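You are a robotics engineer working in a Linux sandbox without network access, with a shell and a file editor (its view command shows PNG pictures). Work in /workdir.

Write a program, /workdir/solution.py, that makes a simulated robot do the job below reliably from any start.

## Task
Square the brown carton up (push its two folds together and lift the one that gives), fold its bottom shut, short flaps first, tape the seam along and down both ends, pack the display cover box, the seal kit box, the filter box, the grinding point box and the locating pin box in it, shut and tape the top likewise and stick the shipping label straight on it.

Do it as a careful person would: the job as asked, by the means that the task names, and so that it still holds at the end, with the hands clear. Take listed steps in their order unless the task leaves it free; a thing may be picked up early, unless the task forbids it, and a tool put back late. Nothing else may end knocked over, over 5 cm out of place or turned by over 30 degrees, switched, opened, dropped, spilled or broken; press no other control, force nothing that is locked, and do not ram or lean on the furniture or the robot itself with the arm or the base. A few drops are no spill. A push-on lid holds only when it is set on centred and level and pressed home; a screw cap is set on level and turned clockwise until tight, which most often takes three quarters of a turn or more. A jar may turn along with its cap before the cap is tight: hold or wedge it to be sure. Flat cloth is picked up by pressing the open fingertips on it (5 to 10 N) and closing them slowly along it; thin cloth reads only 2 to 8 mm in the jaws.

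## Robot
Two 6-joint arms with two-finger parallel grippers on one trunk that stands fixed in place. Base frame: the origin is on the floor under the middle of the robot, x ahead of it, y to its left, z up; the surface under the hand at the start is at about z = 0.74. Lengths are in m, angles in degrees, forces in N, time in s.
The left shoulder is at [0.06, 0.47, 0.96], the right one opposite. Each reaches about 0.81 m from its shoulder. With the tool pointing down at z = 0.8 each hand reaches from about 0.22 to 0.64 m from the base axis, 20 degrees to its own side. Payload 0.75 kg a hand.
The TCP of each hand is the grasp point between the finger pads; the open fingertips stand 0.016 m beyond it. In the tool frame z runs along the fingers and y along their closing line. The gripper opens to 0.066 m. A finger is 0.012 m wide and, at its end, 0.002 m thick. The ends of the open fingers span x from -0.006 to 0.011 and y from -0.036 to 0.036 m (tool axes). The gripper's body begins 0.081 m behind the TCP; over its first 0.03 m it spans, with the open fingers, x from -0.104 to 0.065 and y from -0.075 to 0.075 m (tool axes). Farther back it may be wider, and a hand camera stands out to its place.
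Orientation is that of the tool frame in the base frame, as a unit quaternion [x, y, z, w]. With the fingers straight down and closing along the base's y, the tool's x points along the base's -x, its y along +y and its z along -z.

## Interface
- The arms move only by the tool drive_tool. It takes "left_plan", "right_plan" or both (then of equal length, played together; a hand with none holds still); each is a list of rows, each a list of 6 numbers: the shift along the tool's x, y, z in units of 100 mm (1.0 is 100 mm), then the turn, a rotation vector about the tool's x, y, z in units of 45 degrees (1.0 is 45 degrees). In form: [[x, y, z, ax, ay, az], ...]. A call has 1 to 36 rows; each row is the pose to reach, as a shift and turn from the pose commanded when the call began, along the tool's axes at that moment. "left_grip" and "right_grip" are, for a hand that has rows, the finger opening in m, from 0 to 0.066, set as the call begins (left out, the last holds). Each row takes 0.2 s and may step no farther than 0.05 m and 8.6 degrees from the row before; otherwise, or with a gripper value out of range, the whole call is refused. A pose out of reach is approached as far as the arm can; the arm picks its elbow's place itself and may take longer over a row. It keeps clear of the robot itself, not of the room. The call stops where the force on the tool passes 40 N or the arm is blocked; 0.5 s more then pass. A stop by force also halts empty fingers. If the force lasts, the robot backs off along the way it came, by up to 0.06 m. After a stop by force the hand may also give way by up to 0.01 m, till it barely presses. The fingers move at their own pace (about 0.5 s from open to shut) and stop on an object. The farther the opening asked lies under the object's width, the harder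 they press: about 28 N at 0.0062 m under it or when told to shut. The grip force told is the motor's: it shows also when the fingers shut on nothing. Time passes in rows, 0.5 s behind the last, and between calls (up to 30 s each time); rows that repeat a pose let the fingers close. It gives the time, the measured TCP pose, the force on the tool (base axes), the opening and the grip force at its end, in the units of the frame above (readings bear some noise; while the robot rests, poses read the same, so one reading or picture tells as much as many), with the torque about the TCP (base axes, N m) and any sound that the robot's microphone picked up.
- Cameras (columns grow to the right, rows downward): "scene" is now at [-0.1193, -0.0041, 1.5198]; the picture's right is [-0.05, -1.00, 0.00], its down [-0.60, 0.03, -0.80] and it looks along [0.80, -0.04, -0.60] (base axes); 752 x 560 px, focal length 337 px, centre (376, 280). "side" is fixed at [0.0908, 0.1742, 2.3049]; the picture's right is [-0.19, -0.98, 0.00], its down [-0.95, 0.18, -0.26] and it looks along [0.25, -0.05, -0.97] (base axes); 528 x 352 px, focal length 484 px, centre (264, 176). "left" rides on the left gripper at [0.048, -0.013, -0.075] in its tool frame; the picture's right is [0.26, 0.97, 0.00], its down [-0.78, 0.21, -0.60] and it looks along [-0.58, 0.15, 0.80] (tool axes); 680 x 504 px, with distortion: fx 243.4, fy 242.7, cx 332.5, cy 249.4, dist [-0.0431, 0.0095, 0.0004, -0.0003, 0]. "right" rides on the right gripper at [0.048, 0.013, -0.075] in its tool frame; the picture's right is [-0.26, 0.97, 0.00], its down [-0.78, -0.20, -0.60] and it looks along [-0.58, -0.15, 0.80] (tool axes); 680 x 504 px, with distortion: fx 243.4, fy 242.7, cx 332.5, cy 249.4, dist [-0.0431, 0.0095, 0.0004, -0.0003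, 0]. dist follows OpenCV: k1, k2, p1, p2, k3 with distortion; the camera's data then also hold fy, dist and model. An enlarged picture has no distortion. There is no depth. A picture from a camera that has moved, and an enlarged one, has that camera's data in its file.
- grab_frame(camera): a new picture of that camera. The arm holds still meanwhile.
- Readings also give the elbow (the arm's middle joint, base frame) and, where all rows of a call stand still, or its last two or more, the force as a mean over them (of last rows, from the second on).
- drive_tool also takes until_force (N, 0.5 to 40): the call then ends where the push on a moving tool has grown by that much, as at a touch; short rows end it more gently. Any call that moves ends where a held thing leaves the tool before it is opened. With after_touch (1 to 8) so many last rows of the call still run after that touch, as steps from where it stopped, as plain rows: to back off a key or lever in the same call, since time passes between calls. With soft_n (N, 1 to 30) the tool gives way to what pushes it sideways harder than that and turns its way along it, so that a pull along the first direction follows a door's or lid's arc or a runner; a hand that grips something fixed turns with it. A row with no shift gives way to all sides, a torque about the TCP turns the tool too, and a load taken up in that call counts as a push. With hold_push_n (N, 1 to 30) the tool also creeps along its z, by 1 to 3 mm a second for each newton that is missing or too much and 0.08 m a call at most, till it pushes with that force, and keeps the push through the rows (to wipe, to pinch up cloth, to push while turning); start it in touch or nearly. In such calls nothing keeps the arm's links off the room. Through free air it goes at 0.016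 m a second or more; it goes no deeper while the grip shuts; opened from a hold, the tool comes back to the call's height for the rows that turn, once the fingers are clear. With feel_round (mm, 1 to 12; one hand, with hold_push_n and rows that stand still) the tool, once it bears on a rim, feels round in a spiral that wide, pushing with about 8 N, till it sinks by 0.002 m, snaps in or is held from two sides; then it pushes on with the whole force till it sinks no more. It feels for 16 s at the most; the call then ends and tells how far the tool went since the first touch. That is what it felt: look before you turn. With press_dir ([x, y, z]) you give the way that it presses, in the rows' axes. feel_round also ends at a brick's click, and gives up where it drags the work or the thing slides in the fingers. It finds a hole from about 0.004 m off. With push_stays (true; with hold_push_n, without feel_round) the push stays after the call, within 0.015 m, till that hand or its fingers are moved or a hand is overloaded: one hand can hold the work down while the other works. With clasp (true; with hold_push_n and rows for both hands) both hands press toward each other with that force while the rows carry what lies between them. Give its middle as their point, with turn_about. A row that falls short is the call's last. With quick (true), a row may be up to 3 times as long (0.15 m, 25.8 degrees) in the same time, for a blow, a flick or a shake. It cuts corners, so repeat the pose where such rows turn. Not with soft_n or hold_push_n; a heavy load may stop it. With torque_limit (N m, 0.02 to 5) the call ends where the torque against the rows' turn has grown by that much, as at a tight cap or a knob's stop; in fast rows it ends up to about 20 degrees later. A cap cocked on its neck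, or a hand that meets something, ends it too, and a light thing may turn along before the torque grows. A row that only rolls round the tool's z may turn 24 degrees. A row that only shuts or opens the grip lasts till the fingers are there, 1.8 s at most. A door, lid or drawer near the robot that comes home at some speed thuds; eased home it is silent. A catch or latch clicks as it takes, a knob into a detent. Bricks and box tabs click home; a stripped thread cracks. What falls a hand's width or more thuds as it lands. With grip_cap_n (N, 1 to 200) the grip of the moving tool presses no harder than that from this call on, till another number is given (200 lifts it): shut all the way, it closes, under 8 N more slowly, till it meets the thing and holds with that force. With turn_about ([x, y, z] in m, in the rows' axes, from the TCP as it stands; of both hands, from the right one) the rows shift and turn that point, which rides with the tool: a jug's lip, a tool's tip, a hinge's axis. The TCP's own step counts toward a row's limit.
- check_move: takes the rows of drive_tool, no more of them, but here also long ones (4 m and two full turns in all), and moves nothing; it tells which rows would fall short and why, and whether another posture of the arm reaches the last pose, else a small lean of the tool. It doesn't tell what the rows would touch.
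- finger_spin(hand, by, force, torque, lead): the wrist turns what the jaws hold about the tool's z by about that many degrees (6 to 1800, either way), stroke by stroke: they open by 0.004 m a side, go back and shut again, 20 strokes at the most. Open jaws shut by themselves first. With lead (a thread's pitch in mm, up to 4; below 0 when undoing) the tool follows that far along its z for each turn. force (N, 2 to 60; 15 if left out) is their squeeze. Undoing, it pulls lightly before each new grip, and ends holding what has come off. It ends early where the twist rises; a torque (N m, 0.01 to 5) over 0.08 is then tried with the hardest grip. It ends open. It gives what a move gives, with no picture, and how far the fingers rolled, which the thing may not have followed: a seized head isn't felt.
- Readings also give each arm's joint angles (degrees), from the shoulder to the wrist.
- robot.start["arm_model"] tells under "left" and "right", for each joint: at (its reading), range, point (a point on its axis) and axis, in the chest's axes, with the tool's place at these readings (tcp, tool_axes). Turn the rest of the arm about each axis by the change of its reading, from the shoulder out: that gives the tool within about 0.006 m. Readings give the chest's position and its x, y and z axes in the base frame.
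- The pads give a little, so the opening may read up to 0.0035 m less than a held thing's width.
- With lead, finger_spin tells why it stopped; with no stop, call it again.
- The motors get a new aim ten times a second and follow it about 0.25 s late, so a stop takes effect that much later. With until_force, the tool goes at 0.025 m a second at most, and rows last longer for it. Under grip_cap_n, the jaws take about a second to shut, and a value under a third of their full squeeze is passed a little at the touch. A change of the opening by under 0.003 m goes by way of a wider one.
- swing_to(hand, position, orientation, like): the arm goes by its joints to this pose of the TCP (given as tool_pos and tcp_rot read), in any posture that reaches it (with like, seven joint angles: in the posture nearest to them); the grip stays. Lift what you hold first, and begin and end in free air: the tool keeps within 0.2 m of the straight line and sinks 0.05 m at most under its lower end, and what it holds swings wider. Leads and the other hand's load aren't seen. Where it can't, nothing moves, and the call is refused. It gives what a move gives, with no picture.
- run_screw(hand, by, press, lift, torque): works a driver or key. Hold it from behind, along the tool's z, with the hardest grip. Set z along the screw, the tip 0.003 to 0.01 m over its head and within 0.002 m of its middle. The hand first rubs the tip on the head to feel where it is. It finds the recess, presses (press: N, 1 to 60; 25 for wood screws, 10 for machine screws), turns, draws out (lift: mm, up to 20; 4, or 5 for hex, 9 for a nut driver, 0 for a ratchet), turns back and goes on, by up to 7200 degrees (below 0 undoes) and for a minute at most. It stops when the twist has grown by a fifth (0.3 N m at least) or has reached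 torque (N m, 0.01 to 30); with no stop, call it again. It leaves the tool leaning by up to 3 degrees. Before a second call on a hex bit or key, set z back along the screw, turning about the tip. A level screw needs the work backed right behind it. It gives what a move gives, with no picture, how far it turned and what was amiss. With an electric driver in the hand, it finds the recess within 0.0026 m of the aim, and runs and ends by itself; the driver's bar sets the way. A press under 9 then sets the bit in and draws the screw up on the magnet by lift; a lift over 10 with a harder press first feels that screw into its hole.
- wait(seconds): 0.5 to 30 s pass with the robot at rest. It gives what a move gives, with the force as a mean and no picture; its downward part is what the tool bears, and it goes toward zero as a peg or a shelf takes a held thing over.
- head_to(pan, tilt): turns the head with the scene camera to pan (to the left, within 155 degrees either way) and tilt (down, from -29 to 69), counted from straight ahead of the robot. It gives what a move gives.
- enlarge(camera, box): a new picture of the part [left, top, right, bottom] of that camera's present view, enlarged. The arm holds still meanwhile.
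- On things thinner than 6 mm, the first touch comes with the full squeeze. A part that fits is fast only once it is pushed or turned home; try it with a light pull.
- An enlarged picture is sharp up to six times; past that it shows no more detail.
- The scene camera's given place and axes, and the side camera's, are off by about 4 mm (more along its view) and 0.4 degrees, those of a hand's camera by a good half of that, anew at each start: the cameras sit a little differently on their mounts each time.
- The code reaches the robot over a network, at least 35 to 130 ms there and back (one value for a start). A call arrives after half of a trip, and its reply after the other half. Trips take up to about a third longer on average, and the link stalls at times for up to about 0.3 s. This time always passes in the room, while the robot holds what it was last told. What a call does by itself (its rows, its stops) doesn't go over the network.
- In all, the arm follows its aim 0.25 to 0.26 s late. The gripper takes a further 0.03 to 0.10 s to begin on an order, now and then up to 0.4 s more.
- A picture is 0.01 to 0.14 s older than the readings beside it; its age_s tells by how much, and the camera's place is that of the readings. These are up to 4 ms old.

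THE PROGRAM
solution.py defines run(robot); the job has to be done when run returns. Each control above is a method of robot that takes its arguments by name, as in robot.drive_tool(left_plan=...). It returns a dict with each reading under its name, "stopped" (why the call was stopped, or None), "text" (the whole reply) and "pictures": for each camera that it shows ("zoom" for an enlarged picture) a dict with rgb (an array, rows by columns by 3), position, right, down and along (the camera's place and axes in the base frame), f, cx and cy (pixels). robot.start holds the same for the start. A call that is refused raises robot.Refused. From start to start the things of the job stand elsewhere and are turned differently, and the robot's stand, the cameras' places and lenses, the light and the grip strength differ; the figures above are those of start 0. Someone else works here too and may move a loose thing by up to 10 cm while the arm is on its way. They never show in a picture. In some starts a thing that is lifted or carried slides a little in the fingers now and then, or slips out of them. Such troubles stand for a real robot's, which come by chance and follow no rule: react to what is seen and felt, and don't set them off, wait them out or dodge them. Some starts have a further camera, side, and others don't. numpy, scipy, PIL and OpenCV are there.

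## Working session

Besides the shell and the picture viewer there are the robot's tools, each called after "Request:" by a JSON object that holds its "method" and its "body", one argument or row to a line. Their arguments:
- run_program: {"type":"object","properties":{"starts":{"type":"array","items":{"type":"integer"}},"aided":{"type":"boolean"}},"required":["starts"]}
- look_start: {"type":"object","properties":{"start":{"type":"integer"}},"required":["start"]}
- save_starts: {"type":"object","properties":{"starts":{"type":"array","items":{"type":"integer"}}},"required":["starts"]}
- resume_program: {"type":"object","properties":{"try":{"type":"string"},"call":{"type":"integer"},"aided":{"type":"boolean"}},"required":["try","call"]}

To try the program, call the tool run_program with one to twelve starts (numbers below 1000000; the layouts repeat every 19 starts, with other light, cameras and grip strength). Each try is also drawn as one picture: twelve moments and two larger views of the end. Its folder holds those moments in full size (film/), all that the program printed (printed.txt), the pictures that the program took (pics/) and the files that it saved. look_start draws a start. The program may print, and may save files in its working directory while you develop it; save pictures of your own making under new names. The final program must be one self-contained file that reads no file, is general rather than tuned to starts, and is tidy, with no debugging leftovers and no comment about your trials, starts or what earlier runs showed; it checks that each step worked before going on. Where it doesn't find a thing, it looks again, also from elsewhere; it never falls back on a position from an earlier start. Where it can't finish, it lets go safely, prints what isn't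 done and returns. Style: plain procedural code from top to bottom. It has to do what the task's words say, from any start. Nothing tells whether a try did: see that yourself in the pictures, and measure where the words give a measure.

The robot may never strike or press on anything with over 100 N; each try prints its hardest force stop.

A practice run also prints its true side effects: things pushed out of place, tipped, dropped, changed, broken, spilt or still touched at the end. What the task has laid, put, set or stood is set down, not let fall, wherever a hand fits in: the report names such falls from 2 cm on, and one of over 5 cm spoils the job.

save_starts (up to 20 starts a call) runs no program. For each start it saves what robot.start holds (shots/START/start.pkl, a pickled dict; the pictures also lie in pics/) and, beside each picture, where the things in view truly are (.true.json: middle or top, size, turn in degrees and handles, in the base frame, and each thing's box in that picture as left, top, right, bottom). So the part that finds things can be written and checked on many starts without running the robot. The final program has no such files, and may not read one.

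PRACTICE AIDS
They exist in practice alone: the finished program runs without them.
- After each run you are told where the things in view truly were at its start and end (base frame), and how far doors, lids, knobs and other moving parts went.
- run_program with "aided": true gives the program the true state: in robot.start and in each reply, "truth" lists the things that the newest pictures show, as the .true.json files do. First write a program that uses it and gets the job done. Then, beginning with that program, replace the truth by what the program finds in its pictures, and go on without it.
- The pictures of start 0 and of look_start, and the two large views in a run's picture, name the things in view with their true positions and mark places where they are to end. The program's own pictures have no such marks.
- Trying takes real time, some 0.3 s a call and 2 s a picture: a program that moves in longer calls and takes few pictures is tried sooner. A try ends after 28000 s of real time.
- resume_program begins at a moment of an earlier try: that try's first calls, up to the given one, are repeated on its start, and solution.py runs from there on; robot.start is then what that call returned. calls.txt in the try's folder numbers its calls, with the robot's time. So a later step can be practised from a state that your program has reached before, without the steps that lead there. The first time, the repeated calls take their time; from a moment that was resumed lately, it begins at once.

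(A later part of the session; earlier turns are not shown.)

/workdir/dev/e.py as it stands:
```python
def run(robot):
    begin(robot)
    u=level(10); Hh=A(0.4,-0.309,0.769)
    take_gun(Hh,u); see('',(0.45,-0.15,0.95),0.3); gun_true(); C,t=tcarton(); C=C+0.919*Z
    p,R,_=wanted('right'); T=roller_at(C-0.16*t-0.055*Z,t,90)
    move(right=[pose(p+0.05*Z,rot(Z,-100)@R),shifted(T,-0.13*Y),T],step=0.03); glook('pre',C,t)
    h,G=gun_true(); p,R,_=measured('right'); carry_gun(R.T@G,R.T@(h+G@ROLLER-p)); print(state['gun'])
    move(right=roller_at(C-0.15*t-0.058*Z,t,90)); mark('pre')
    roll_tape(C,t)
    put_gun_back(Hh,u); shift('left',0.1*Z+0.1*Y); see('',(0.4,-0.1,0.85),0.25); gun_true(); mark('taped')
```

View /tmp/a.png

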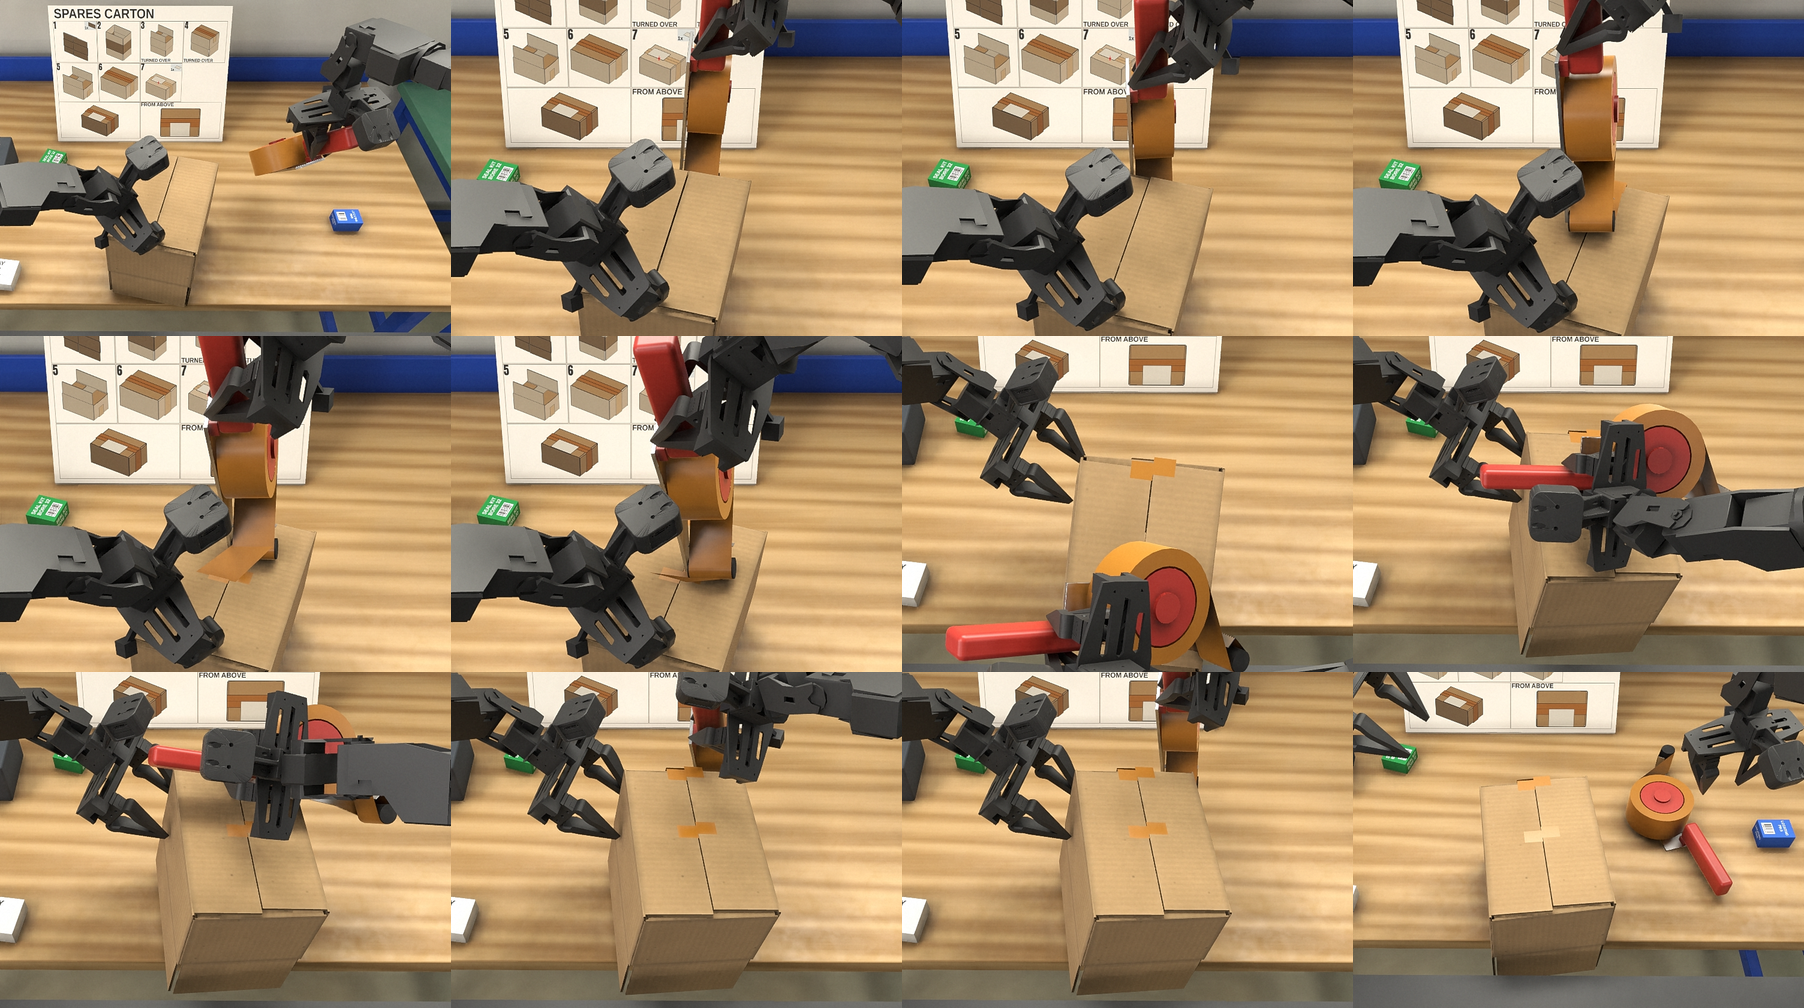

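```bash
cd /workdir; ls; ls src dev; cat mk.sh; cat src/a_core.py
```

```text
__pycache__
dev
last.sh
mk.sh
mont.py
pics
runs
shots
show.sh
solution.py
src
start0
dev:
e.py
fit3.py
fit4.py
fitk.py
fitk2.py
gunlib.py
kin.py
lib0.py
util.py

src:
a_core.py
b_dims.py
dbg.py
f_tape.py
# mk.sh [run call]
cd /workdir
if [ -n "$1" ]; then grep -m1 "^RESUME=($2," /workdir/runs/$1*/states.txt > /tmp/res.txt || echo NO STATE; else : > /tmp/res.txt; fi
cat src/[a-z]_*.py src/dbg.py /tmp/res.txt dev/e.py > solution.py; python3 -m py_compile solution.py
"""Square a flat carton, tape its bottom, pack five boxes, tape its top and label it."""
import cv2
import numpy as np
from scipy import ndimage, optimize
from scipy.spatial.transform import Rotation

X, Y, Z = np.eye(3)
NO_PUSH = np.zeros(3)
HANDS = ("left", "right")
SIDE = {"left": 1.0, "right": -1.0}
TABLE = 0.74
TIP = 0.016                      # fingertips beyond the TCP

state = {}


class Trouble(Exception):
    """A step did not work and the job cannot go on."""


# ---------------------------------------------------------------- geometry

def vec(*values):
    return np.array(values, float)


def unit(v):
    return np.asarray(v, float) / np.linalg.norm(v)


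def sin(degrees):
    return np.sin(np.radians(degrees))


def cos(degrees):
    return np.cos(np.radians(degrees))


def heading(v):
    return np.degrees(np.arctan2(v[1], v[0]))


def level(degrees):
    return vec(cos(degrees), sin(degrees), 0)


def wrap(degrees, period=360):
    return (degrees + period / 2) % period - period / 2


def rot(axis, degrees):
    return Rotation.from_rotvec(unit(axis) * np.radians(degrees)).as_matrix()


def angle_between(a, b):
    return np.degrees(Rotation.from_matrix(a.T @ b).magnitude())


def frame(z, y):
    """Tool axes with the fingers along z, closing as nearly along y as can be."""
    z = unit(z)
    y = unit(y - z * (y @ z))
    return np.column_stack([np.cross(y, z), y, z])


def aim(azimuth, pitch, roll=0.0):
    """Tool axes with the fingers toward an azimuth, pitched below the horizontal."""
    return rot(Z, azimuth) @ rot(Y, pitch) @ rot(X, roll) @ rot(Y, 90)


def pose(position, axes, push=NO_PUSH):
    """A TCP pose, with the force that the hand is to exert there."""
    return np.asarray(position, float), axes, np.asarray(push, float)


def tip_at(point, axes, push=NO_PUSH):
    return pose(point - TIP * axes[:, 2], axes, push)


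def shifted(start, shift, push=NO_PUSH):
    return pose(start[0] + shift, start[1], push)


def turned(start, centre, turn, shift=0.0):
    return pose(centre + shift + turn @ (start[0] - centre), turn @ start[1], turn @ start[2])


def blend(a, b, k):
    turn = Rotation.from_matrix(a[1].T @ b[1]).as_rotvec()
    return a[0] + k * (b[0] - a[0]), a[1] @ Rotation.from_rotvec(k * turn).as_matrix(), a[2] + k * (b[2] - a[2])


# ---------------------------------------------------------------- the arms

SHOULDER = vec(0.06, -0.47, 0.96)
UPPER_ARM, FOREARM, WRIST_TO_TCP = vec(0.0595, 0, 0.3), 0.3, 0.1997
JOINT_LOW, JOINT_HIGH = vec(-175, -104, 2, -175, -105, -175), vec(175, 70, 178, 175, 126, 175)
STIFFNESS = vec(78, 260, 210, 70, 130, 25)          # N m / rad
SAG, SAG_PER_LEVER = vec(0, -0.3, 0.6, 0, 0, 0), vec(0, -2.65, 0, -2.6, -1.8, 0)
FRICTION, FRICTION_PER_LEVER = vec(0.26, 0, 0.42, 0.19, 0.16, 0.3), vec(0, 1.5, 0, 0, 0, 0)
FLANGE = rot(Y, 90)


def mirror(hand):
    return np.diag([1.0, -SIDE[hand], 1.0])


def forward(hand, q):
    """TCP position and axes for six joint angles, and each joint's place and axis."""
    m = mirror(hand)
    place, axes, joints = SHOULDER, np.eye(3), []
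    links = (0 * X, UPPER_ARM, FOREARM * X, 0 * X, 0 * X, WRIST_TO_TCP * X)
    for axis, angle, link in zip((Z, Y, Y, X, Y, X), q - vec(0, 0, 90, 0, 0, 0), links):
        joints.append((m @ place, -SIDE[hand] * m @ axes @ axis))
        axes = axes @ rot(axis, angle)
        place = place + axes @ link
    return m @ place, m @ axes @ FLANGE @ m, joints


def wrist_reach(hand, target):
    return np.linalg.norm(target[0] - WRIST_TO_TCP * target[1][:, 2] - mirror(hand) @ SHOULDER)


def inverse(hand, target, like=None):
    """Joint angles for a pose; of the two wrist postures the one nearer to like."""
    m = mirror(hand)
    axes = m @ target[1] @ m
    wrist = m @ target[0] - WRIST_TO_TCP * axes[:, 2] - SHOULDER
    upper = np.linalg.norm(UPPER_ARM)
    span = np.clip(np.linalg.norm(wrist), 0.05, upper + FOREARM - 1e-4)
    rise = np.arctan2(wrist[2], np.hypot(wrist[0], wrist[1]))
    upper_rise = np.degrees(rise + np.arccos((upper ** 2 + span ** 2 - FOREARM ** 2) / (2 * upper * span)))
    fore_rise = np.degrees(rise - np.arccos((FOREARM ** 2 + span ** 2 - upper ** 2) / (2 * FOREARM * span)))
    shoulder = np.degrees(np.arctan2(UPPER_ARM[2], UPPER_ARM[0])) - upper_rise
    w = (rot(Z, heading(wrist)) @ rot(Y, -fore_rise)).T @ axes @ FLANGE.T
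    roll, bend, twist = np.degrees([np.arctan2(w[1, 0], -w[2, 0]), np.arccos(np.clip(w[0, 0], -1, 1)),
                                    np.arctan2(w[0, 1], w[0, 2])])
    if like is not None and abs(wrap(roll - like[3])) > 90:
        roll, bend, twist = wrap(roll + 180), -bend, wrap(twist + 180)
    return vec(heading(wrist), shoulder, 90 - fore_rise - shoulder, roll, bend, twist)


def torques(joints, point, force):
    return np.array([np.cross(point - place, force) @ axis for place, axis in joints])


def joint_angles(hand):
    return np.delete(state["readings"][hand + "_joint angles"], 2)


def measured(hand):
    readings = state["readings"]
    return pose(readings[hand + "_tool_pos"], Rotation.from_quat(readings[hand + "_tcp_rot"]).as_matrix())


def fingertip(hand):
    position, axes, _ = measured(hand)
    return position + TIP * axes[:, 2]


def wanted(hand):
    return state[hand]["want"]


def opening(hand):
    return state["readings"][hand + "_grip_width"]


def felt(hand):
    return np.array(state["readings"][hand + "_force"])


def call(name, **arguments):
    reply = getattr(state["robot"], name)(**arguments)
    state["readings"].update({key: value for key, value in reply.items() if key != "pictures"})
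    return reply


def wait(seconds):
    call("wait", seconds=seconds)


def forget_command(hand):
    """Take the pose that the hand is in as the commanded one."""
    here = measured(hand)
    state[hand].update(want=here, command=here, goal=joint_angles(hand), way=np.zeros(6), trim=np.zeros(6))


def begin(robot):
    state.update(robot=robot, readings={key: value for key, value in robot.start.items() if key != "pictures"})
    for hand in HANDS:
        state[hand] = {"load": None, "contact": TIP * Z}
        forget_command(hand)


def command_for(hand, arm, target):
    """The pose to command so that the soft joints come to rest at target; updates arm."""
    q = inverse(hand, target, arm["goal"])
    position, axes, joints = forward(hand, q)
    lever = torques(joints, position, Z)
    goal = q + np.degrees(torques(joints, position + axes @ arm["contact"], target[2]) / STIFFNESS)
    arm["way"] = np.clip(arm["way"] + wrap(goal - arm["goal"]) / 0.15, -1, 1)
    arm["trim"] = arm["trim"] * np.exp(-np.linalg.norm(target[0] - arm["want"][0]) / 0.25)
    q = goal + arm["trim"] - SAG - SAG_PER_LEVER * lever + arm["way"] * (FRICTION + FRICTION_PER_LEVER * abs(lever))
    if arm["load"]:
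        weight, centre = arm["load"]
        q = q + np.degrees(torques(joints, position + axes @ centre, weight * Z) / STIFFNESS)
    arm.update(want=target, goal=goal, command=pose(*forward(hand, q)[:2]))


def subdivide(paths, step, turn):
    """Cut paths of equal length into rows that are played together."""
    rows = []
    for i in range(1, len(next(iter(paths.values())))):
        parts = max(max(np.linalg.norm(path[i][0] - path[i - 1][0]) / step,
                        angle_between(path[i][1], path[i - 1][1]) / turn,
                        np.linalg.norm(path[i][2] - path[i - 1][2]) / 6, 1) for path in paths.values())
        for k in np.linspace(0, 1, int(np.ceil(parts - 1e-6)) + 1)[1:]:
            rows.append({hand: blend(path[i - 1], path[i], k) for hand, path in paths.items()})
    return rows


def move(left=None, right=None, step=0.035, turn=7.0, **options):
    """Lead one or both hands through a pose or a list of poses. Returns why it stopped, or None."""
    paths = {hand: [wanted(hand)] + (path if isinstance(path, list) else [path])
             for hand, path in zip(HANDS, (left, right)) if path is not None}
    length = max(map(len, paths.values()))
    paths = {hand: path + path[-1:] * (length - len(path)) for hand, path in paths.items()}
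    arms, rows = {hand: state[hand] for hand in paths}, []
    for targets in subdivide(paths, step, turn):
        before, arms = arms, {hand: dict(arm) for hand, arm in arms.items()}
        for hand in arms:
            command_for(hand, arms[hand], targets[hand])
        commands = subdivide({hand: [before[hand]["command"], arms[hand]["command"]] for hand in arms}, 0.049, 8.5)
        rows += [{hand: dict(arms[hand], command=command[hand]) for hand in arms} for command in commands]
    while rows:
        batch, rows = rows[:36], rows[36:]
        plans = {}
        for hand in paths:
            position, axes, _ = state[hand]["command"]
            plans[hand + "_plan"] = [
                np.r_[axes.T @ (row[hand]["command"][0] - position) / 0.1,
                      Rotation.from_matrix(axes.T @ row[hand]["command"][1]).as_rotvec(degrees=True) / 45].tolist()
                for row in batch]
        stopped = call("drive_tool", **plans, **options)["stopped"]
        if stopped:
            for hand in paths:
                forget_command(hand)
            return stopped
        state.update(batch[-1])
    return None


def move_both(poses, **options):
    """Like move, for a list of {hand: pose}."""
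    return move(**{hand: [each[hand] for each in poses] for hand in poses[0]}, **options)


def settle(*hands, tolerance=0.002):
    """Take out what is left between the wanted and the measured pose of free hands."""
    off = [hand for hand in hands if np.linalg.norm(measured(hand)[0] - wanted(hand)[0]) > tolerance]
    for hand in off:
        arm = state[hand]
        error = wrap(arm["goal"] - inverse(hand, measured(hand), arm["goal"]))
        arm.update(trim=arm["trim"] + error, way=np.clip(arm["way"] + error / 0.15, -1, 1))
    if off:
        move(**{hand: wanted(hand) for hand in off})


def shift(hand, by, **options):
    return move(**{hand: shifted(wanted(hand), by)}, **options)


def grip(hand, width, **options):
    return move(**{hand: wanted(hand), hand + "_grip": width}, **options)


def swing(hand, target):
    """Go to a pose by the joints; this also makes the commanded pose known exactly."""
    q = inverse(hand, target)
    arm = dict(state[hand], goal=joint_angles(hand), trim=np.zeros(6))
    arm.update(way=np.sign(q - arm["goal"]), goal=q)
    command_for(hand, arm, target)
    stopped = call("swing_to", hand=hand, position=arm["command"][0].tolist(),
                   orientation=Rotation.from_matrix(arm["command"][1]).as_quat().tolist(),
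                   like=np.insert(q, 2, 0).tolist())["stopped"]
    state[hand] = arm
    if stopped:
        forget_command(hand)
    return stopped
```

```bash
cd /workdir; cat src/b_dims.py src/f_tape.py src/dbg.py dev/e.py
```

```text
# ---------------------------------------------------------------- the carton

LENGTH, WIDTH, HEIGHT = 0.227, 0.1575, 0.103        # outside, squared up


# ---------------------------------------------------------------- the tape gun
# Gun axes: u from the handle to the roller, v toward the roll's side, w along the roller.

ROLLER = vec(0.232, -0.037, 0)          # from the middle of the handle
ROLLER_RADIUS = 0.012
GUN_WEIGHT, GUN_MASS_CENTRE = 4.5, vec(0.11, 0.005, 0)
GUN_GRIP = vec(0.045, 0, -0.005)
GUN_HEIGHT = TABLE + 0.029
GUN_DROOP = 45                          # lifted, it turns in the jaws until its tail meets the gripper
TAPE_PUSH = 11
TAPE_DOWN = 0.058                       # how far the roller runs on each end wall


def carry_gun(axes, roller):
    """Note the gun's axes and its roller's place in the tool frame."""
    state["gun"] = axes, roller
    state["right"].update(contact=roller, load=(GUN_WEIGHT, roller + axes @ (GUN_MASS_CENTRE - ROLLER)))


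def gun_axes(run, rise):
    """The gun running along run, handle ahead and raised by rise."""
    u, w = -cos(rise) * run - sin(rise) * Z, np.cross(Z, run)
    return np.column_stack([u, np.cross(w, u), w])


def roller_at(point, run, rise, push=NO_PUSH):
    axes, roller = state["gun"]
    tool = gun_axes(run, rise) @ axes.T
    return pose(point - tool @ roller, tool, push)


def roller_place():
    position, axes, _ = measured("right")
    return position + axes @ state["gun"][1]


def gun_arc(handle, u):
    """Poses of the right hand from the lying gun's handle up round its nose."""
    v = np.cross(Z, u)
    axes = frame(-Z, -v)
    twist = inverse("right", pose(handle, axes))[5] % 360 - 360
    axes = rot(Z, min(0, twist + 171)) @ axes
    start = handle + GUN_GRIP[0] * u + GUN_GRIP[2] * Z
    nose = start + (ROLLER[0] + ROLLER_RADIUS - GUN_GRIP[0]) * u
    return [pose(nose + rot(v, angle) @ (start - nose), axes) for angle in np.linspace(0, GUN_DROOP, 6)]


def take_gun(handle, u):
    arc = gun_arc(handle, u)
    swing("right", shifted(arc[0], 0.1 * Z))
    move(right=arc[0], right_grip=0.055)
    settle("right")
    grip("right", 0, grip_cap_n=12)
    lying = frame(Z, np.cross(Z, u))
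    axes = arc[0][1].T @ rot(lying[:, 1], GUN_DROOP) @ lying
    carry_gun(axes, axes @ (ROLLER - GUN_GRIP))
    move(right=arc[1:] + [shifted(arc[0], 0.22 * Z)], step=0.025)
    grip("right", 0, grip_cap_n=200)


def put_gun_back(handle, u):
    arc = gun_arc(handle, u)
    move(right=[pose(arc[0][0] + 0.27 * Z, rot(Z, -100) @ arc[0][1]), shifted(arc[-1], 0.08 * Z), arc[-1]], step=0.03)
    state["right"].update(contact=TIP * Z, load=None)
    move(right=arc[-2::-1], step=0.015)
    grip("right", 0.055)
    shift("right", 0.15 * Z)


def roll_tape(top, run):
    """One strip up the far end, along the seam and down the near end. top is the middle of the seam."""
    def roll(along, up, rise, push=NO_PUSH):
        move(right=roller_at(top + along * run + up * Z, run, rise, push), step=0.009)
        place = roller_place() - top
        print('roll %.3f %.3f %.0f'%(along,up,rise),push.round(),'-> %.3f %.3f'%(place@run,place[2]),felt('right'))
        return place @ run, place[2]

    reach = LENGTH / 2 + ROLLER_RADIUS
    wall, up = -reach, -TAPE_DOWN
    for _ in range(4):
        before, (wall, _) = wall, roll(wall, up, 90, TAPE_PUSH * run)
        if abs(wall - before) < 0.003:
            break
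    glook('wall',top,run)
    while up < 0.035:
        up += 0.012
        along, _ = roll(wall, up, 90, TAPE_PUSH * run)
        if up > -0.02 and along - wall > 0.008:
            break
        wall = along
    glook('over',top,run)
    origin = wall + reach
    along = origin - reach + 0.022
    roll(along, up, 75)
    for _ in range(3):
        before, (_, up) = up, roll(along, up, 75, -TAPE_PUSH * Z)
        if abs(up - before) < 0.003:
            break
    glook('top',top,run)
    stepped_aside = False
    while along < origin + reach + 0.03:
        along += 0.02 if along < origin + 0.075 else 0.006
        rise = np.interp(along - origin, [-0.04, 0.08], [75, 40])
        _, height = roll(along, up, rise, -TAPE_PUSH * Z)
        if along > origin + 0.07 and height < up - 0.007:
            break
        up = height
        if along > origin - 0.07 and not stepped_aside:
            glook('aside',top,run)
            hold_beside_seam(top, run)
            stepped_aside = True
            mark('aside')
    glook('edge',top,run,(0.33,-0.03,0.95))
    wall, down = roller_place() @ run - top @ run, height
    wall, _ = roll(wall, down, 40, -TAPE_PUSH * run)
    for down in np.linspace(down, up - ROLLER_RADIUS - TAPE_DOWN, 5)[1:]:
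        wall, _ = roll(wall, down, 40, -TAPE_PUSH * run)
    glook('down',top,run,(0.33,-0.03,0.95)); mark('down')
    for rise in (50,60,70):
        wall, _ = roll(wall, down, rise, -0.5*TAPE_PUSH * run); glook('cut',top,run,(0.33,-0.03,0.95))
    roll(wall+0.04, down, 70)
    roll(wall+0.05, 0.05, 70)


def hold_beside_seam(top, run):
    left = np.cross(run, Z)
    axes, point = aim(heading(-left), 35), top + 0.058 * left
    move(left=[shifted(measured("left"), 0.04 * Z), tip_at(point + 0.04 * Z, axes), tip_at(point, axes),
               tip_at(point, axes, -18 * Z)], step=0.025)

# ================================================================ DEV
import builtins, pickle, base64, json
np.set_printoptions(precision=4, suppress=True, linewidth=200)
A=vec
def print(*a):
    with open('log.txt','a') as f: builtins.print(*a,file=f)
RESUME=None
DEV={'n':0,'truth':None}
def _dump():
    st={k:v for k,v in state.items() if k not in('robot',)}
    st['readings']={k:v for k,v in state['readings'].items() if k not in('truth','text','arm_model')}
    st={k:v for k,v in st.items() if not k.startswith('pic')}
    with open('states.txt','a') as f: f.write('RESUME=(%d,%r)\n'%(DEV['n'],base64.b64encode(pickle.dumps(st)).decode()))
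_call=call
def call(name,**kw):
    _dump(); r=_call(name,**kw); DEV['n']+=1
    if r.get('truth') is not None and r.get('pictures'): DEV['truth']=r['truth']
    if r.get('stopped'): print('STOP',DEV['n'],name,r['stopped'])
    if 'out of reach' in r['text'] or 'stopped in row' in r['text']: print('  SHORT',DEV['n'],[l for l in r['text'].split('\n') if 'out of reach' in l or 'stopped in row' in l])
    h=[l for l in r['text'].split('\n') if l.startswith('heard')]
    if h: print('  ',DEV['n'],h[0])
    return r
_begin=begin
def begin(robot):
    _begin(robot); DEV['truth']=robot.start.get('truth')
    if RESUME:
        DEV['n']=RESUME[0]; st=pickle.loads(base64.b64decode(RESUME[1]))
        if 'cmd' in st:
            state['readings']={**st['last'],**state['readings']}
            for h in HANDS: state[h]['command']=pose(*st['cmd'][h])
            state['view']=st.get('view')
        else: state.update(st)
def mark(name): _dump(); print('MARK',name,DEV['n'],'t',state['readings']['time'])
def thing(n):
    for t in DEV['truth'] or []:
        if t['name']==n: return t
def dproject(pic,P):
    d=np.asarray(P,float)-pic['position']
    return np.stack([pic['cx']+pic['f']*(d@pic['right'])/(d@pic['along']),pic['cy']+pic['f']*(d@pic['down'])/(d@pic['along'])],-1)
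def dzoom(P,rad):
    pic=state['view']; c=dproject(pic,P); h=pic['f']*rad/((np.asarray(P)-pic['position'])@pic['along'])
    H,W=560,752
    box=[max(0,c[0]-h*W/H),max(0,c[1]-h),min(W,c[0]+h*W/H),min(H,c[1]+h)]
    return call('enlarge',camera='scene',box=[int(round(v)) for v in box])['pictures']['zoom']
def cart(tag=''):
    o={}
    for t in DEV['truth'] or []:
        n=t['name']
        if n=='brown carton': o['C']=(t['centre'],t['yaw'],t['tilt'])
        elif n.startswith('brown carton') and 'now' in t: o[''.join(w[0] for w in n.split()[2:]).replace('f','F',1) if n.split()[2]=='front' else ''.join(w[0] for w in n.split()[2:])]=t['now']
    print(tag,' '.join('%s=%s'%kv for kv in sorted(o.items())))
def rep(tag='',hands=HANDS):
    for h in ([hands] if isinstance(hands,str) else hands):
        p,R,_=measured(h); c,C,_=wanted(h)
        print(tag,h[0],'tip',fingertip(h).round(3),'err',((p-c)*1000).round(),'rot',np.degrees(Rotation.from_matrix(R@C.T).as_rotvec()).round(1),'F',felt(h).round(),'w',opening(h),'q',joint_angles(h).round(0))
def see(t='',C=(0.42,0.0,0.9),r=0.2): rep(t); dzoom(A(*C),r); cart()
def tbox():
    t=thing('brown carton inside'); return A(*t['top'][:2],0.0),-level(t['yaw'])

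def gun_true(tag=''):
    g=thing('red tape gun'); p,R,_=measured('right')
    if g is None: print(tag,'no gun'); return
    if 'handles' not in g: print(tag,g); return
    h=A(*g['handles'][0]); d=A(*g['centre'])-h; v=-R[:,1]
    for i in range(3):
        u=unit(d-0.017*v); v=unit(v-u*(u@v))
    G=np.column_stack([u,v,np.cross(u,v)])
    print(tag,'roller',(h+G@ROLLER).round(3),'u',u.round(2),'yaw',g['yaw'],'tilt',g['tilt'],'gam',np.degrees(np.arctan2(-R[:,2]@G[:,2],R[:,2]@u)).round(1),'g',(G.T@(p-h)).round(3),'pry',np.degrees(np.arcsin(-u@R[:,1])).round(1),'w',opening('right'))
    return h,G
def gunframe(t,al):
    u=-(cos(al)*t+sin(al)*Z); w=np.cross(Z,t); return np.column_stack([u,np.cross(w,u),w])
def gun_set(r,G):
    state['gun']=(r,G); state['right'].update(contact=r,load=(4.5,r+G@(A(0.12,0.005,0)-ROLLER)))
def gun_cal(tag='cal'):
    h,G=gun_true(tag); p,R,_=measured('right'); gun_set(R.T@(h+G@ROLLER-p),R.T@G)
def gun_tool(Pr,t,al,push=NO_PUSH):
    r,G=state['gun']; R=gunframe(t,al)@G.T; return pose(Pr-R@r,R,push)
def tcarton():
    f=thing('brown carton'); l=level(f['yaw']); i=thing('brown carton inside'); w=np.cross(Z,l)
    c=A(*f['centre']); w=w*np.sign(w@(A(*i['top'])-c)); th=[t['now'] for t in DEV['truth'] if t['name']=='brown carton back wall']
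    b=thing('brown carton back wall')
    c=(c+A(*b['centre']))/2 if b else c+0.077*w
    return c*[1,1,0],(l if l[0]<0 else -l)
def glook(tag,C,t,P=(0.45,-0.05,0.98),r=0.19):
    dzoom(A(*P),r); o=gun_true(tag); w=np.cross(Z,t)
    if o: d=o[0]+o[1]@ROLLER-C; print('   s %.3f lat %.3f z %.3f'%(d@t,d@w,d[2]),'al %.0f'%np.degrees(np.arctan2(-o[1][2,0],-o[1][:,0]@t)),'F',felt('right'),'err',((measured('right')[0]-wanted('right')[0])*1000).round())
def roller_read():
    p,R,_=measured('right'); return p+R@state['gun'][0]
def run(robot):
    begin(robot)
    u=level(10); Hh=A(0.4,-0.309,0.769)
    take_gun(Hh,u); see('',(0.45,-0.15,0.95),0.3); gun_true(); C,t=tcarton(); C=C+0.919*Z
    p,R,_=wanted('right'); T=roller_at(C-0.16*t-0.055*Z,t,90)
    move(right=[pose(p+0.05*Z,rot(Z,-100)@R),shifted(T,-0.13*Y),T],step=0.03); glook('pre',C,t)
    h,G=gun_true(); p,R,_=measured('right'); carry_gun(R.T@G,R.T@(h+G@ROLLER-p)); print(state['gun'])
    move(right=roller_at(C-0.15*t-0.058*Z,t,90)); mark('pre')
    roll_tape(C,t)
    put_gun_back(Hh,u); shift('left',0.1*Z+0.1*Y); see('',(0.4,-0.1,0.85),0.25); gun_true(); mark('taped')
```

```bash
cd /workdir; ls runs | tail -12; cat runs/037_start2/log.txt | cut -c1-220; sed -n '/^def run(robot)/,$p' runs/037_start2/solution.py | cut -c1-260
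```

```text
029_start2
030_start2
031_start2
032_start2
033_start2
033_start9
034_start13
035_start2
036_start2
037_start2
038_start2
039_start2
sw r tip [ 0.445 -0.301  0.837] err [ 0.  0. -1.] rot [-0.   0.2 -0.2] F [-6. -2.  0.] w 0.0 q [  24.   22.  101.    0.   57. -166.]
up r tip [ 0.444 -0.301  1.017] err [ 0. -0. -1.] rot [-0.2  0.2  0.2] F [ 0. -0. -8.] w 0.0216 q [ 24.  12.  80.  -0.  89. -66.]
 l tip [ 0.328 -0.014  0.923] err [-0. -1.  0.] rot [0. 0. 0.] F [-0.  3. 12.] w 0.0655 q [ 63.  19.  98. -12.  27.  17.]
 r tip [ 0.444 -0.301  1.017] err [ 0. -0. -1.] rot [-0.2  0.2  0.2] F [ 0. -0. -8.] w 0.0216 q [ 24.  12.  80.  -0.  89. -66.]
 C=([0.38, -0.113, 0.866], -15.0, 90) Fbf=90.3 bbf=88.3 bw=88.6 lbf=90.1 ltf=-0.0 lw=91.4 rbf=90.4
cal roller [ 0.427 -0.49   1.043] u [ 0.1  -1.    0.01] yaw -85.0 tilt 1 gam 90.5 g [ 0.045 -0.001 -0.007] pry 5.4 w 0.0216
pre roller [0.558 0.069 0.903] u [ 0.16  0.68 -0.72] yaw 77.0 tilt 134 gam 46.0 g [ 0.027  0.012 -0.012] pry 2.6 w 0.0218
   s -0.127 lat -0.145 z -0.016 al 92 F [-9.2 -3.2 -3.7] err [-3.  3. -0.]
cal roller [0.558 0.069 0.903] u [ 0.16  0.68 -0.72] yaw 77.0 tilt 134 gam 46.0 g [ 0.027  0.012 -0.012] pry 2.6 w 0.0218
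MARK pre 99 t 134.8
   100 heard: rip
touch roller [ 0.521 -0.055  0.873] u [ 0.04 -0.01 -1.  ] yaw -38.0 tilt 89 gam 46.2 g [ 0.032  0.004 -0.009] pry 7.4 w 0.0218
   s -0.124 lat -0.016 z -0.046 al 88 F [19.3  6.6 -0.8] err [-11.  16.  -0.]
MARK touch 101 t 136.2
   102 heard: rip
up roller [ 0.516 -0.061  0.913] u [ 0.07 -0.01 -1.  ] yaw -17.0 tilt 90 gam 46.0 g [ 0.033  0.003 -0.009] pry 8.3 w 0.0221
   s -0.120 lat -0.008 z -0.006 al 86 F [10.4  2.3 -4.6] err [-23.  10.  -4.]
   104 heard: rip
   105 heard: rip
mid roller [ 0.44  -0.04   0.933] u [ 0.39 -0.08 -0.92] yaw -14.0 tilt 88 gam 43.5 g [ 0.038  0.002 -0.009] pry 7.1 w 0.0218
   s -0.041 lat -0.009 z 0.014 al 66 F [6.6 5.9 3.3] err [  3.   1. -10.]
MARK mid 106 t 144.4
MARK aside 107 t 148.5
   108 heard: rip, snap
end roller [0.29  0.009 0.93 ] u [ 0.77 -0.14 -0.62] yaw -11.0 tilt 89 gam 40.5 g [ 0.048 -0.001 -0.007] pry 6.1 w 0.0218
   s 0.116 lat -0.017 z 0.011 al 38 F [ 0.9 -5.8 -3.4] err [ -3.   1. -20.]
 r tip [0.18  0.044 1.064] err [ -3.   1. -20.] rot [-0.1  3.8 -1.6] F [ 1. -6. -3.] w 0.0218 q [ 94.  10.  95. -63.  53.  30.]
MARK end 109 t 155.2
   110 heard: rip
down roller [0.329 0.004 0.93 ] u [ 0.86 -0.17 -0.48] yaw -12.0 tilt 89 gam 40.7 g [ 0.049 -0.002 -0.006] pry 6.2 w 0.0218
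   s 0.076 lat -0.023 z 0.011 al 29 F [-1.   0.   4.4] err [34. -4. 14.]
 C=([0.38, -0.112, 0.866], -15.0, 90) Fbf=90.2 bbf=89.5 bw=88.6 lbf=89.9 lw=91.4 rbf=90.4 rw=91.4
 r tip [0.202 0.043 1.042] err [34. -4. 14.] rot [-2.  -5.2 -1.9] F [-1.  0.  4.] w 0.0218 q [ 93.  12.  99. -76.  53.  36.]
MARK down 111 t 158.5
cut roller [0.333 0.006 0.932] u [ 0.76 -0.11 -0.64] yaw -10.0 tilt 90 gam 41.2 g [ 0.047 -0.    -0.006] pry 7.7 w 0.0218
   s 0.074 lat -0.025 z 0.013 al 40 F [-0.5  0.9 -1. ] err [24. -4. 20.]
cut roller [0.337 0.003 0.932] u [ 0.65 -0.08 -0.76] yaw -9.0 tilt 90 gam 42.9 g [ 0.045  0.001 -0.007] pry 7.9 w 0.0218
   s 0.069 lat -0.024 z 0.013 al 50 F [-1.   1.8  2.6] err [20. -5. 28.]
   116 heard: rip
cut roller [0.343 0.001 0.932] u [ 0.52 -0.04 -0.86] yaw -8.0 tilt 91 gam 44.4 g [ 0.041  0.002 -0.008] pry 8.0 w 0.0218
   s 0.063 lat -0.023 z 0.013 al 59 F [-2.3 -0.4  7.1] err [19. -5. 37.]
   118 heard: rip
   119 heard: snap
off roller [ 0.251 -0.145  0.991] u [ 0.37 -0.1  -0.92] yaw -16.0 tilt 88 gam 46.5 g [ 0.039 -0.001 -0.01 ] pry 5.5 w 0.0216
   s 0.113 lat 0.141 z 0.072 al 67 F [ 0.4  4.9 -1.6] err [1. 0. 4.]
 C=([0.38, -0.112, 0.866], -15.0, 90) Fbf=90.2 bbf=89.6 btf=-0.4 bw=88.6 lbf=89.9 rbf=90.4 rw=91.4
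def run(robot):
    begin(robot)
    u=level(10); v=np.cross(Z,u); Hh=A(0.4,-0.309,0.769)
    R=frame(-Z,-v); P=Hh+u*0.045+A(0,0,-0.005)
    swing('right',pose(P+Z*0.09,R)); rep('sw','right')
    move(right=pose(P,R),right_grip=0.05); settle('right')
    grip('right',0)
    G0=R.T@rot(v,35)@np.column_stack([u,v,Z]); gun_set(G0@(ROLLER-A(0.036,0,-0.005)),G0)
    N=P+u*0.197
    move(right=[pose(N+rot(v,a)@(P-N)*(1+a/1500),R) for a in range(0,36,5)]+[pose(P+0.22*Z,R),pose(P+0.27*Z,rot(Z,-100)@R)],step=0.025); rep('up','right')
    see('',(0.45,-0.15,0.95),0.3); C,t=tcarton(); C=C+0.919*Z; state['C']=(C,t); gun_cal()
    at=lambda s,z,al,F=NO_PUSH:gun_tool(C+s*t+z*Z,t,al,F)
    T=at(-0.15,-0.05,90)
    move(right=[shifted(T,-0.13*Y),T],step=0.025); glook('pre',C,t); gun_cal()
    move(right=at(-0.145,-0.05,90)); settle('right'); mark('pre')
    move(right=[at(-0.126,-0.05,90),at(-0.122,-0.05,90,9*t)],step=0.01); glook('touch',C,t); mark('touch')
    move(right=at(-0.122,-0.005,90,9*t),step=0.008); glook('up',C,t)
    move(right=[at(-0.113-0.011*cos(a),0.009*sin(a),90-a/4.5,(9*cos(a)*t-12*sin(a)*Z)) for a in (0,22,45,68,90)]+[at(-0.09,0.008,70,-12*Z)],step=0.008)
    move(right=at(-0.02,0.008,70,-12*Z),step=0.008); glook('mid',C,t); mark('mid')
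    w=np.cross(Z,t); RL=aim(heading(w),35); PL=C-0.058*w-0.02*t
    state['left']['want']=measured('left')
    move(left=[shifted(measured('left'),0.05*Z),tip_at(PL+0.04*Z,RL),tip_at(PL,RL),tip_at(PL,RL,-14*Z)],step=0.02); mark('aside')
    move(right=[at(0.05,0.008,55,-12*Z),at(0.105,0.008,38,-12*Z)],step=0.008); glook('end',C,t,(0.33,-0.03,0.95)); rep('','right'); mark('end')
    move(right=[at(0.113+0.011*sin(a),0.009*cos(a),38,-(9*sin(a)*t+12*cos(a)*Z)) for a in (0,22,45,68,90)]+[at(0.122,-0.05,38,-9*t)],step=0.008); glook('down',C,t,(0.33,-0.03,0.95)); cart(); rep('','right'); mark('down')
    for al in (50,60,70):
        move(right=at(0.122,-0.05,al,-6*t),step=0.01); glook('cut',C,t,(0.33,-0.03,0.95))
    move(right=at(0.17,-0.05,70),step=0.01); move(right=shifted(wanted('right'),0.1*Z-0.15*Y)); glook('off',C,t,(0.33,-0.03,0.9)); cart()
```

```bash
cd /workdir; cat runs/038_start2/log.txt | cut -c1-200 | head -70; sed -n '/^def run(robot)/,$p' runs/038_start2/solution.py | cut -c1-260; cat show.sh last.sh mont.py
```

```text
z -0.0018126943833614018
gap roller [ 0.418 -0.027  0.939] u [ 0.4  -0.05 -0.92] yaw -9.0 tilt 90 gam 43.3 g [ 0.038  0.003 -0.009] pry 6.0 w 0.0218
   s -0.017 lat -0.016 z 0.020 al 67 F [ 5.6  7.3 -1.2] err [1. 2. 6.]
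   110 heard: rip
0.0 10 e -0.0006 z -0.0024 [-1.1  0.3  8.3]
0.0 10 e 0.0000 z -0.0024 [-2.6 -2.3  5.4]
0.02 10 e -0.0004 z -0.0028 [5.1 5.2 4.8]
 roller [ 0.403 -0.028  0.933] u [ 0.4  -0.06 -0.91] yaw -11.0 tilt 90 gam 43.4 g [ 0.039  0.002 -0.009] pry 6.6 w 0.0218
   s -0.003 lat -0.012 z 0.014 al 66 F [5.1 5.2 4.8] err [ 4. -1. -1.]
   114 heard: rip
0.035 7 e -0.0003 z -0.0031 [4.7 5.3 2.9]
   115 heard: rip
0.05 7 e -0.0005 z -0.0036 [5.1 6.1 2.3]
 roller [ 0.373 -0.016  0.932] u [ 0.41 -0.05 -0.91] yaw -10.0 tilt 90 gam 42.8 g [ 0.039  0.002 -0.009] pry 6.5 w 0.0218
   s 0.029 lat -0.015 z 0.013 al 66 F [5.1 6.1 2.3] err [ 2.  1. -1.]
0.065 5 e -0.0002 z -0.0037 [4.8 7.  2.3]
0.08 5 e -0.0003 z -0.0040 [5.6 6.8 1. ]
 roller [ 0.341 -0.007  0.933] u [ 0.4  -0.05 -0.92] yaw -9.0 tilt 90 gam 43.1 g [ 0.04   0.002 -0.009] pry 6.0 w 0.0218
   s 0.063 lat -0.016 z 0.014 al 67 F [5.6 6.8 1. ] err [ 2.  1. -0.]
0.09 3 e 0.0000 z -0.0040 [ 3.8  7.9 -0.8]
0.1 3 e -0.0002 z -0.0043 [ 4.9  8.5 -1.8]
 roller [ 0.323 -0.001  0.933] u [ 0.4  -0.05 -0.91] yaw -9.0 tilt 91 gam 43.0 g [ 0.04   0.002 -0.009] pry 6.7 w 0.0218
   s 0.081 lat -0.017 z 0.014 al 66 F [ 4.9  8.5 -1.8] err [ 1.  2. -0.]
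   124 heard: snap
off roller [ 0.326 -0.155  0.975] u [ 0.41 -0.05 -0.91] yaw -9.0 tilt 91 gam 43.4 g [ 0.038  0.    -0.011] pry 6.4 w 0.0218
   s 0.039 lat 0.131 z 0.056 al 66 F [ 3.4  4.  -0.8] err [1. 0. 4.]
def run(robot):
    begin(robot); C,t=state['C']
    at=lambda s,z,al,F=NO_PUSH:gun_tool(C+s*t+z*Z,t,al,F)
    z=(roller_read()-C)[2]; print('z',z)
    move(right=[at(-0.025,z,70),at(-0.025,z+0.03,70),at(0.0,z+0.03,70),at(0.0,z,70)],step=0.008); glook('gap',C,t,(0.4,-0.04,0.95),0.15)
    for s,F in ((0.0,10),(0.0,10),(0.02,10),(0.035,7),(0.05,7),(0.065,5),(0.08,5),(0.09,3),(0.1,3)):
        move(right=at(s,z,70,-F*Z),step=0.008); e=(roller_read()-C)[2]-z; z+=e; print(s,F,'e %.4f z %.4f'%(e,z),felt('right'))
        if s in(0.02,0.05,0.08,0.1): glook('',C,t,(0.36,-0.03,0.95),0.15)
    move(right=at(0.1,z+0.04,70)); move(right=shifted(wanted('right'),-0.15*Y)); glook('off',C,t,(0.38,-0.03,0.9),0.15)
# show.sh cols scale [runs back]
for d in $(/workdir/last.sh ${3:-1}); do echo $d; cat $d/log.txt 2>/dev/null | sed 's/ [a-zA-Z]*f=-*0\.[0-9]//g'; tail -c 1500 $d/printed.txt; done
d=$(/workdir/last.sh); cd $d/pics; python3 /workdir/mont.py /tmp/a.png ${1:-3} ${2:-0.8} $(ls *.png | grep -v ^000 | grep -v scene)
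ls -d /workdir/runs/* | sort | tail -${1:-1}
import sys
from PIL import Image
out=sys.argv[1]; n=int(sys.argv[2]); sc=float(sys.argv[3]); fs=sys.argv[4:]
ims=[Image.open(f).convert('RGB') for f in fs]
ims=[i.resize((int(i.width*sc),int(i.height*sc)),Image.LANCZOS) for i in ims]
W=max(i.width for i in ims);H=max(i.height for i in ims)
M=Image.new('RGB',(W*n,H*((len(ims)+n-1)//n)))
for i,im in enumerate(ims): M.paste(im,((i%n)*W,(i//n)*H))
M.save(out)
```

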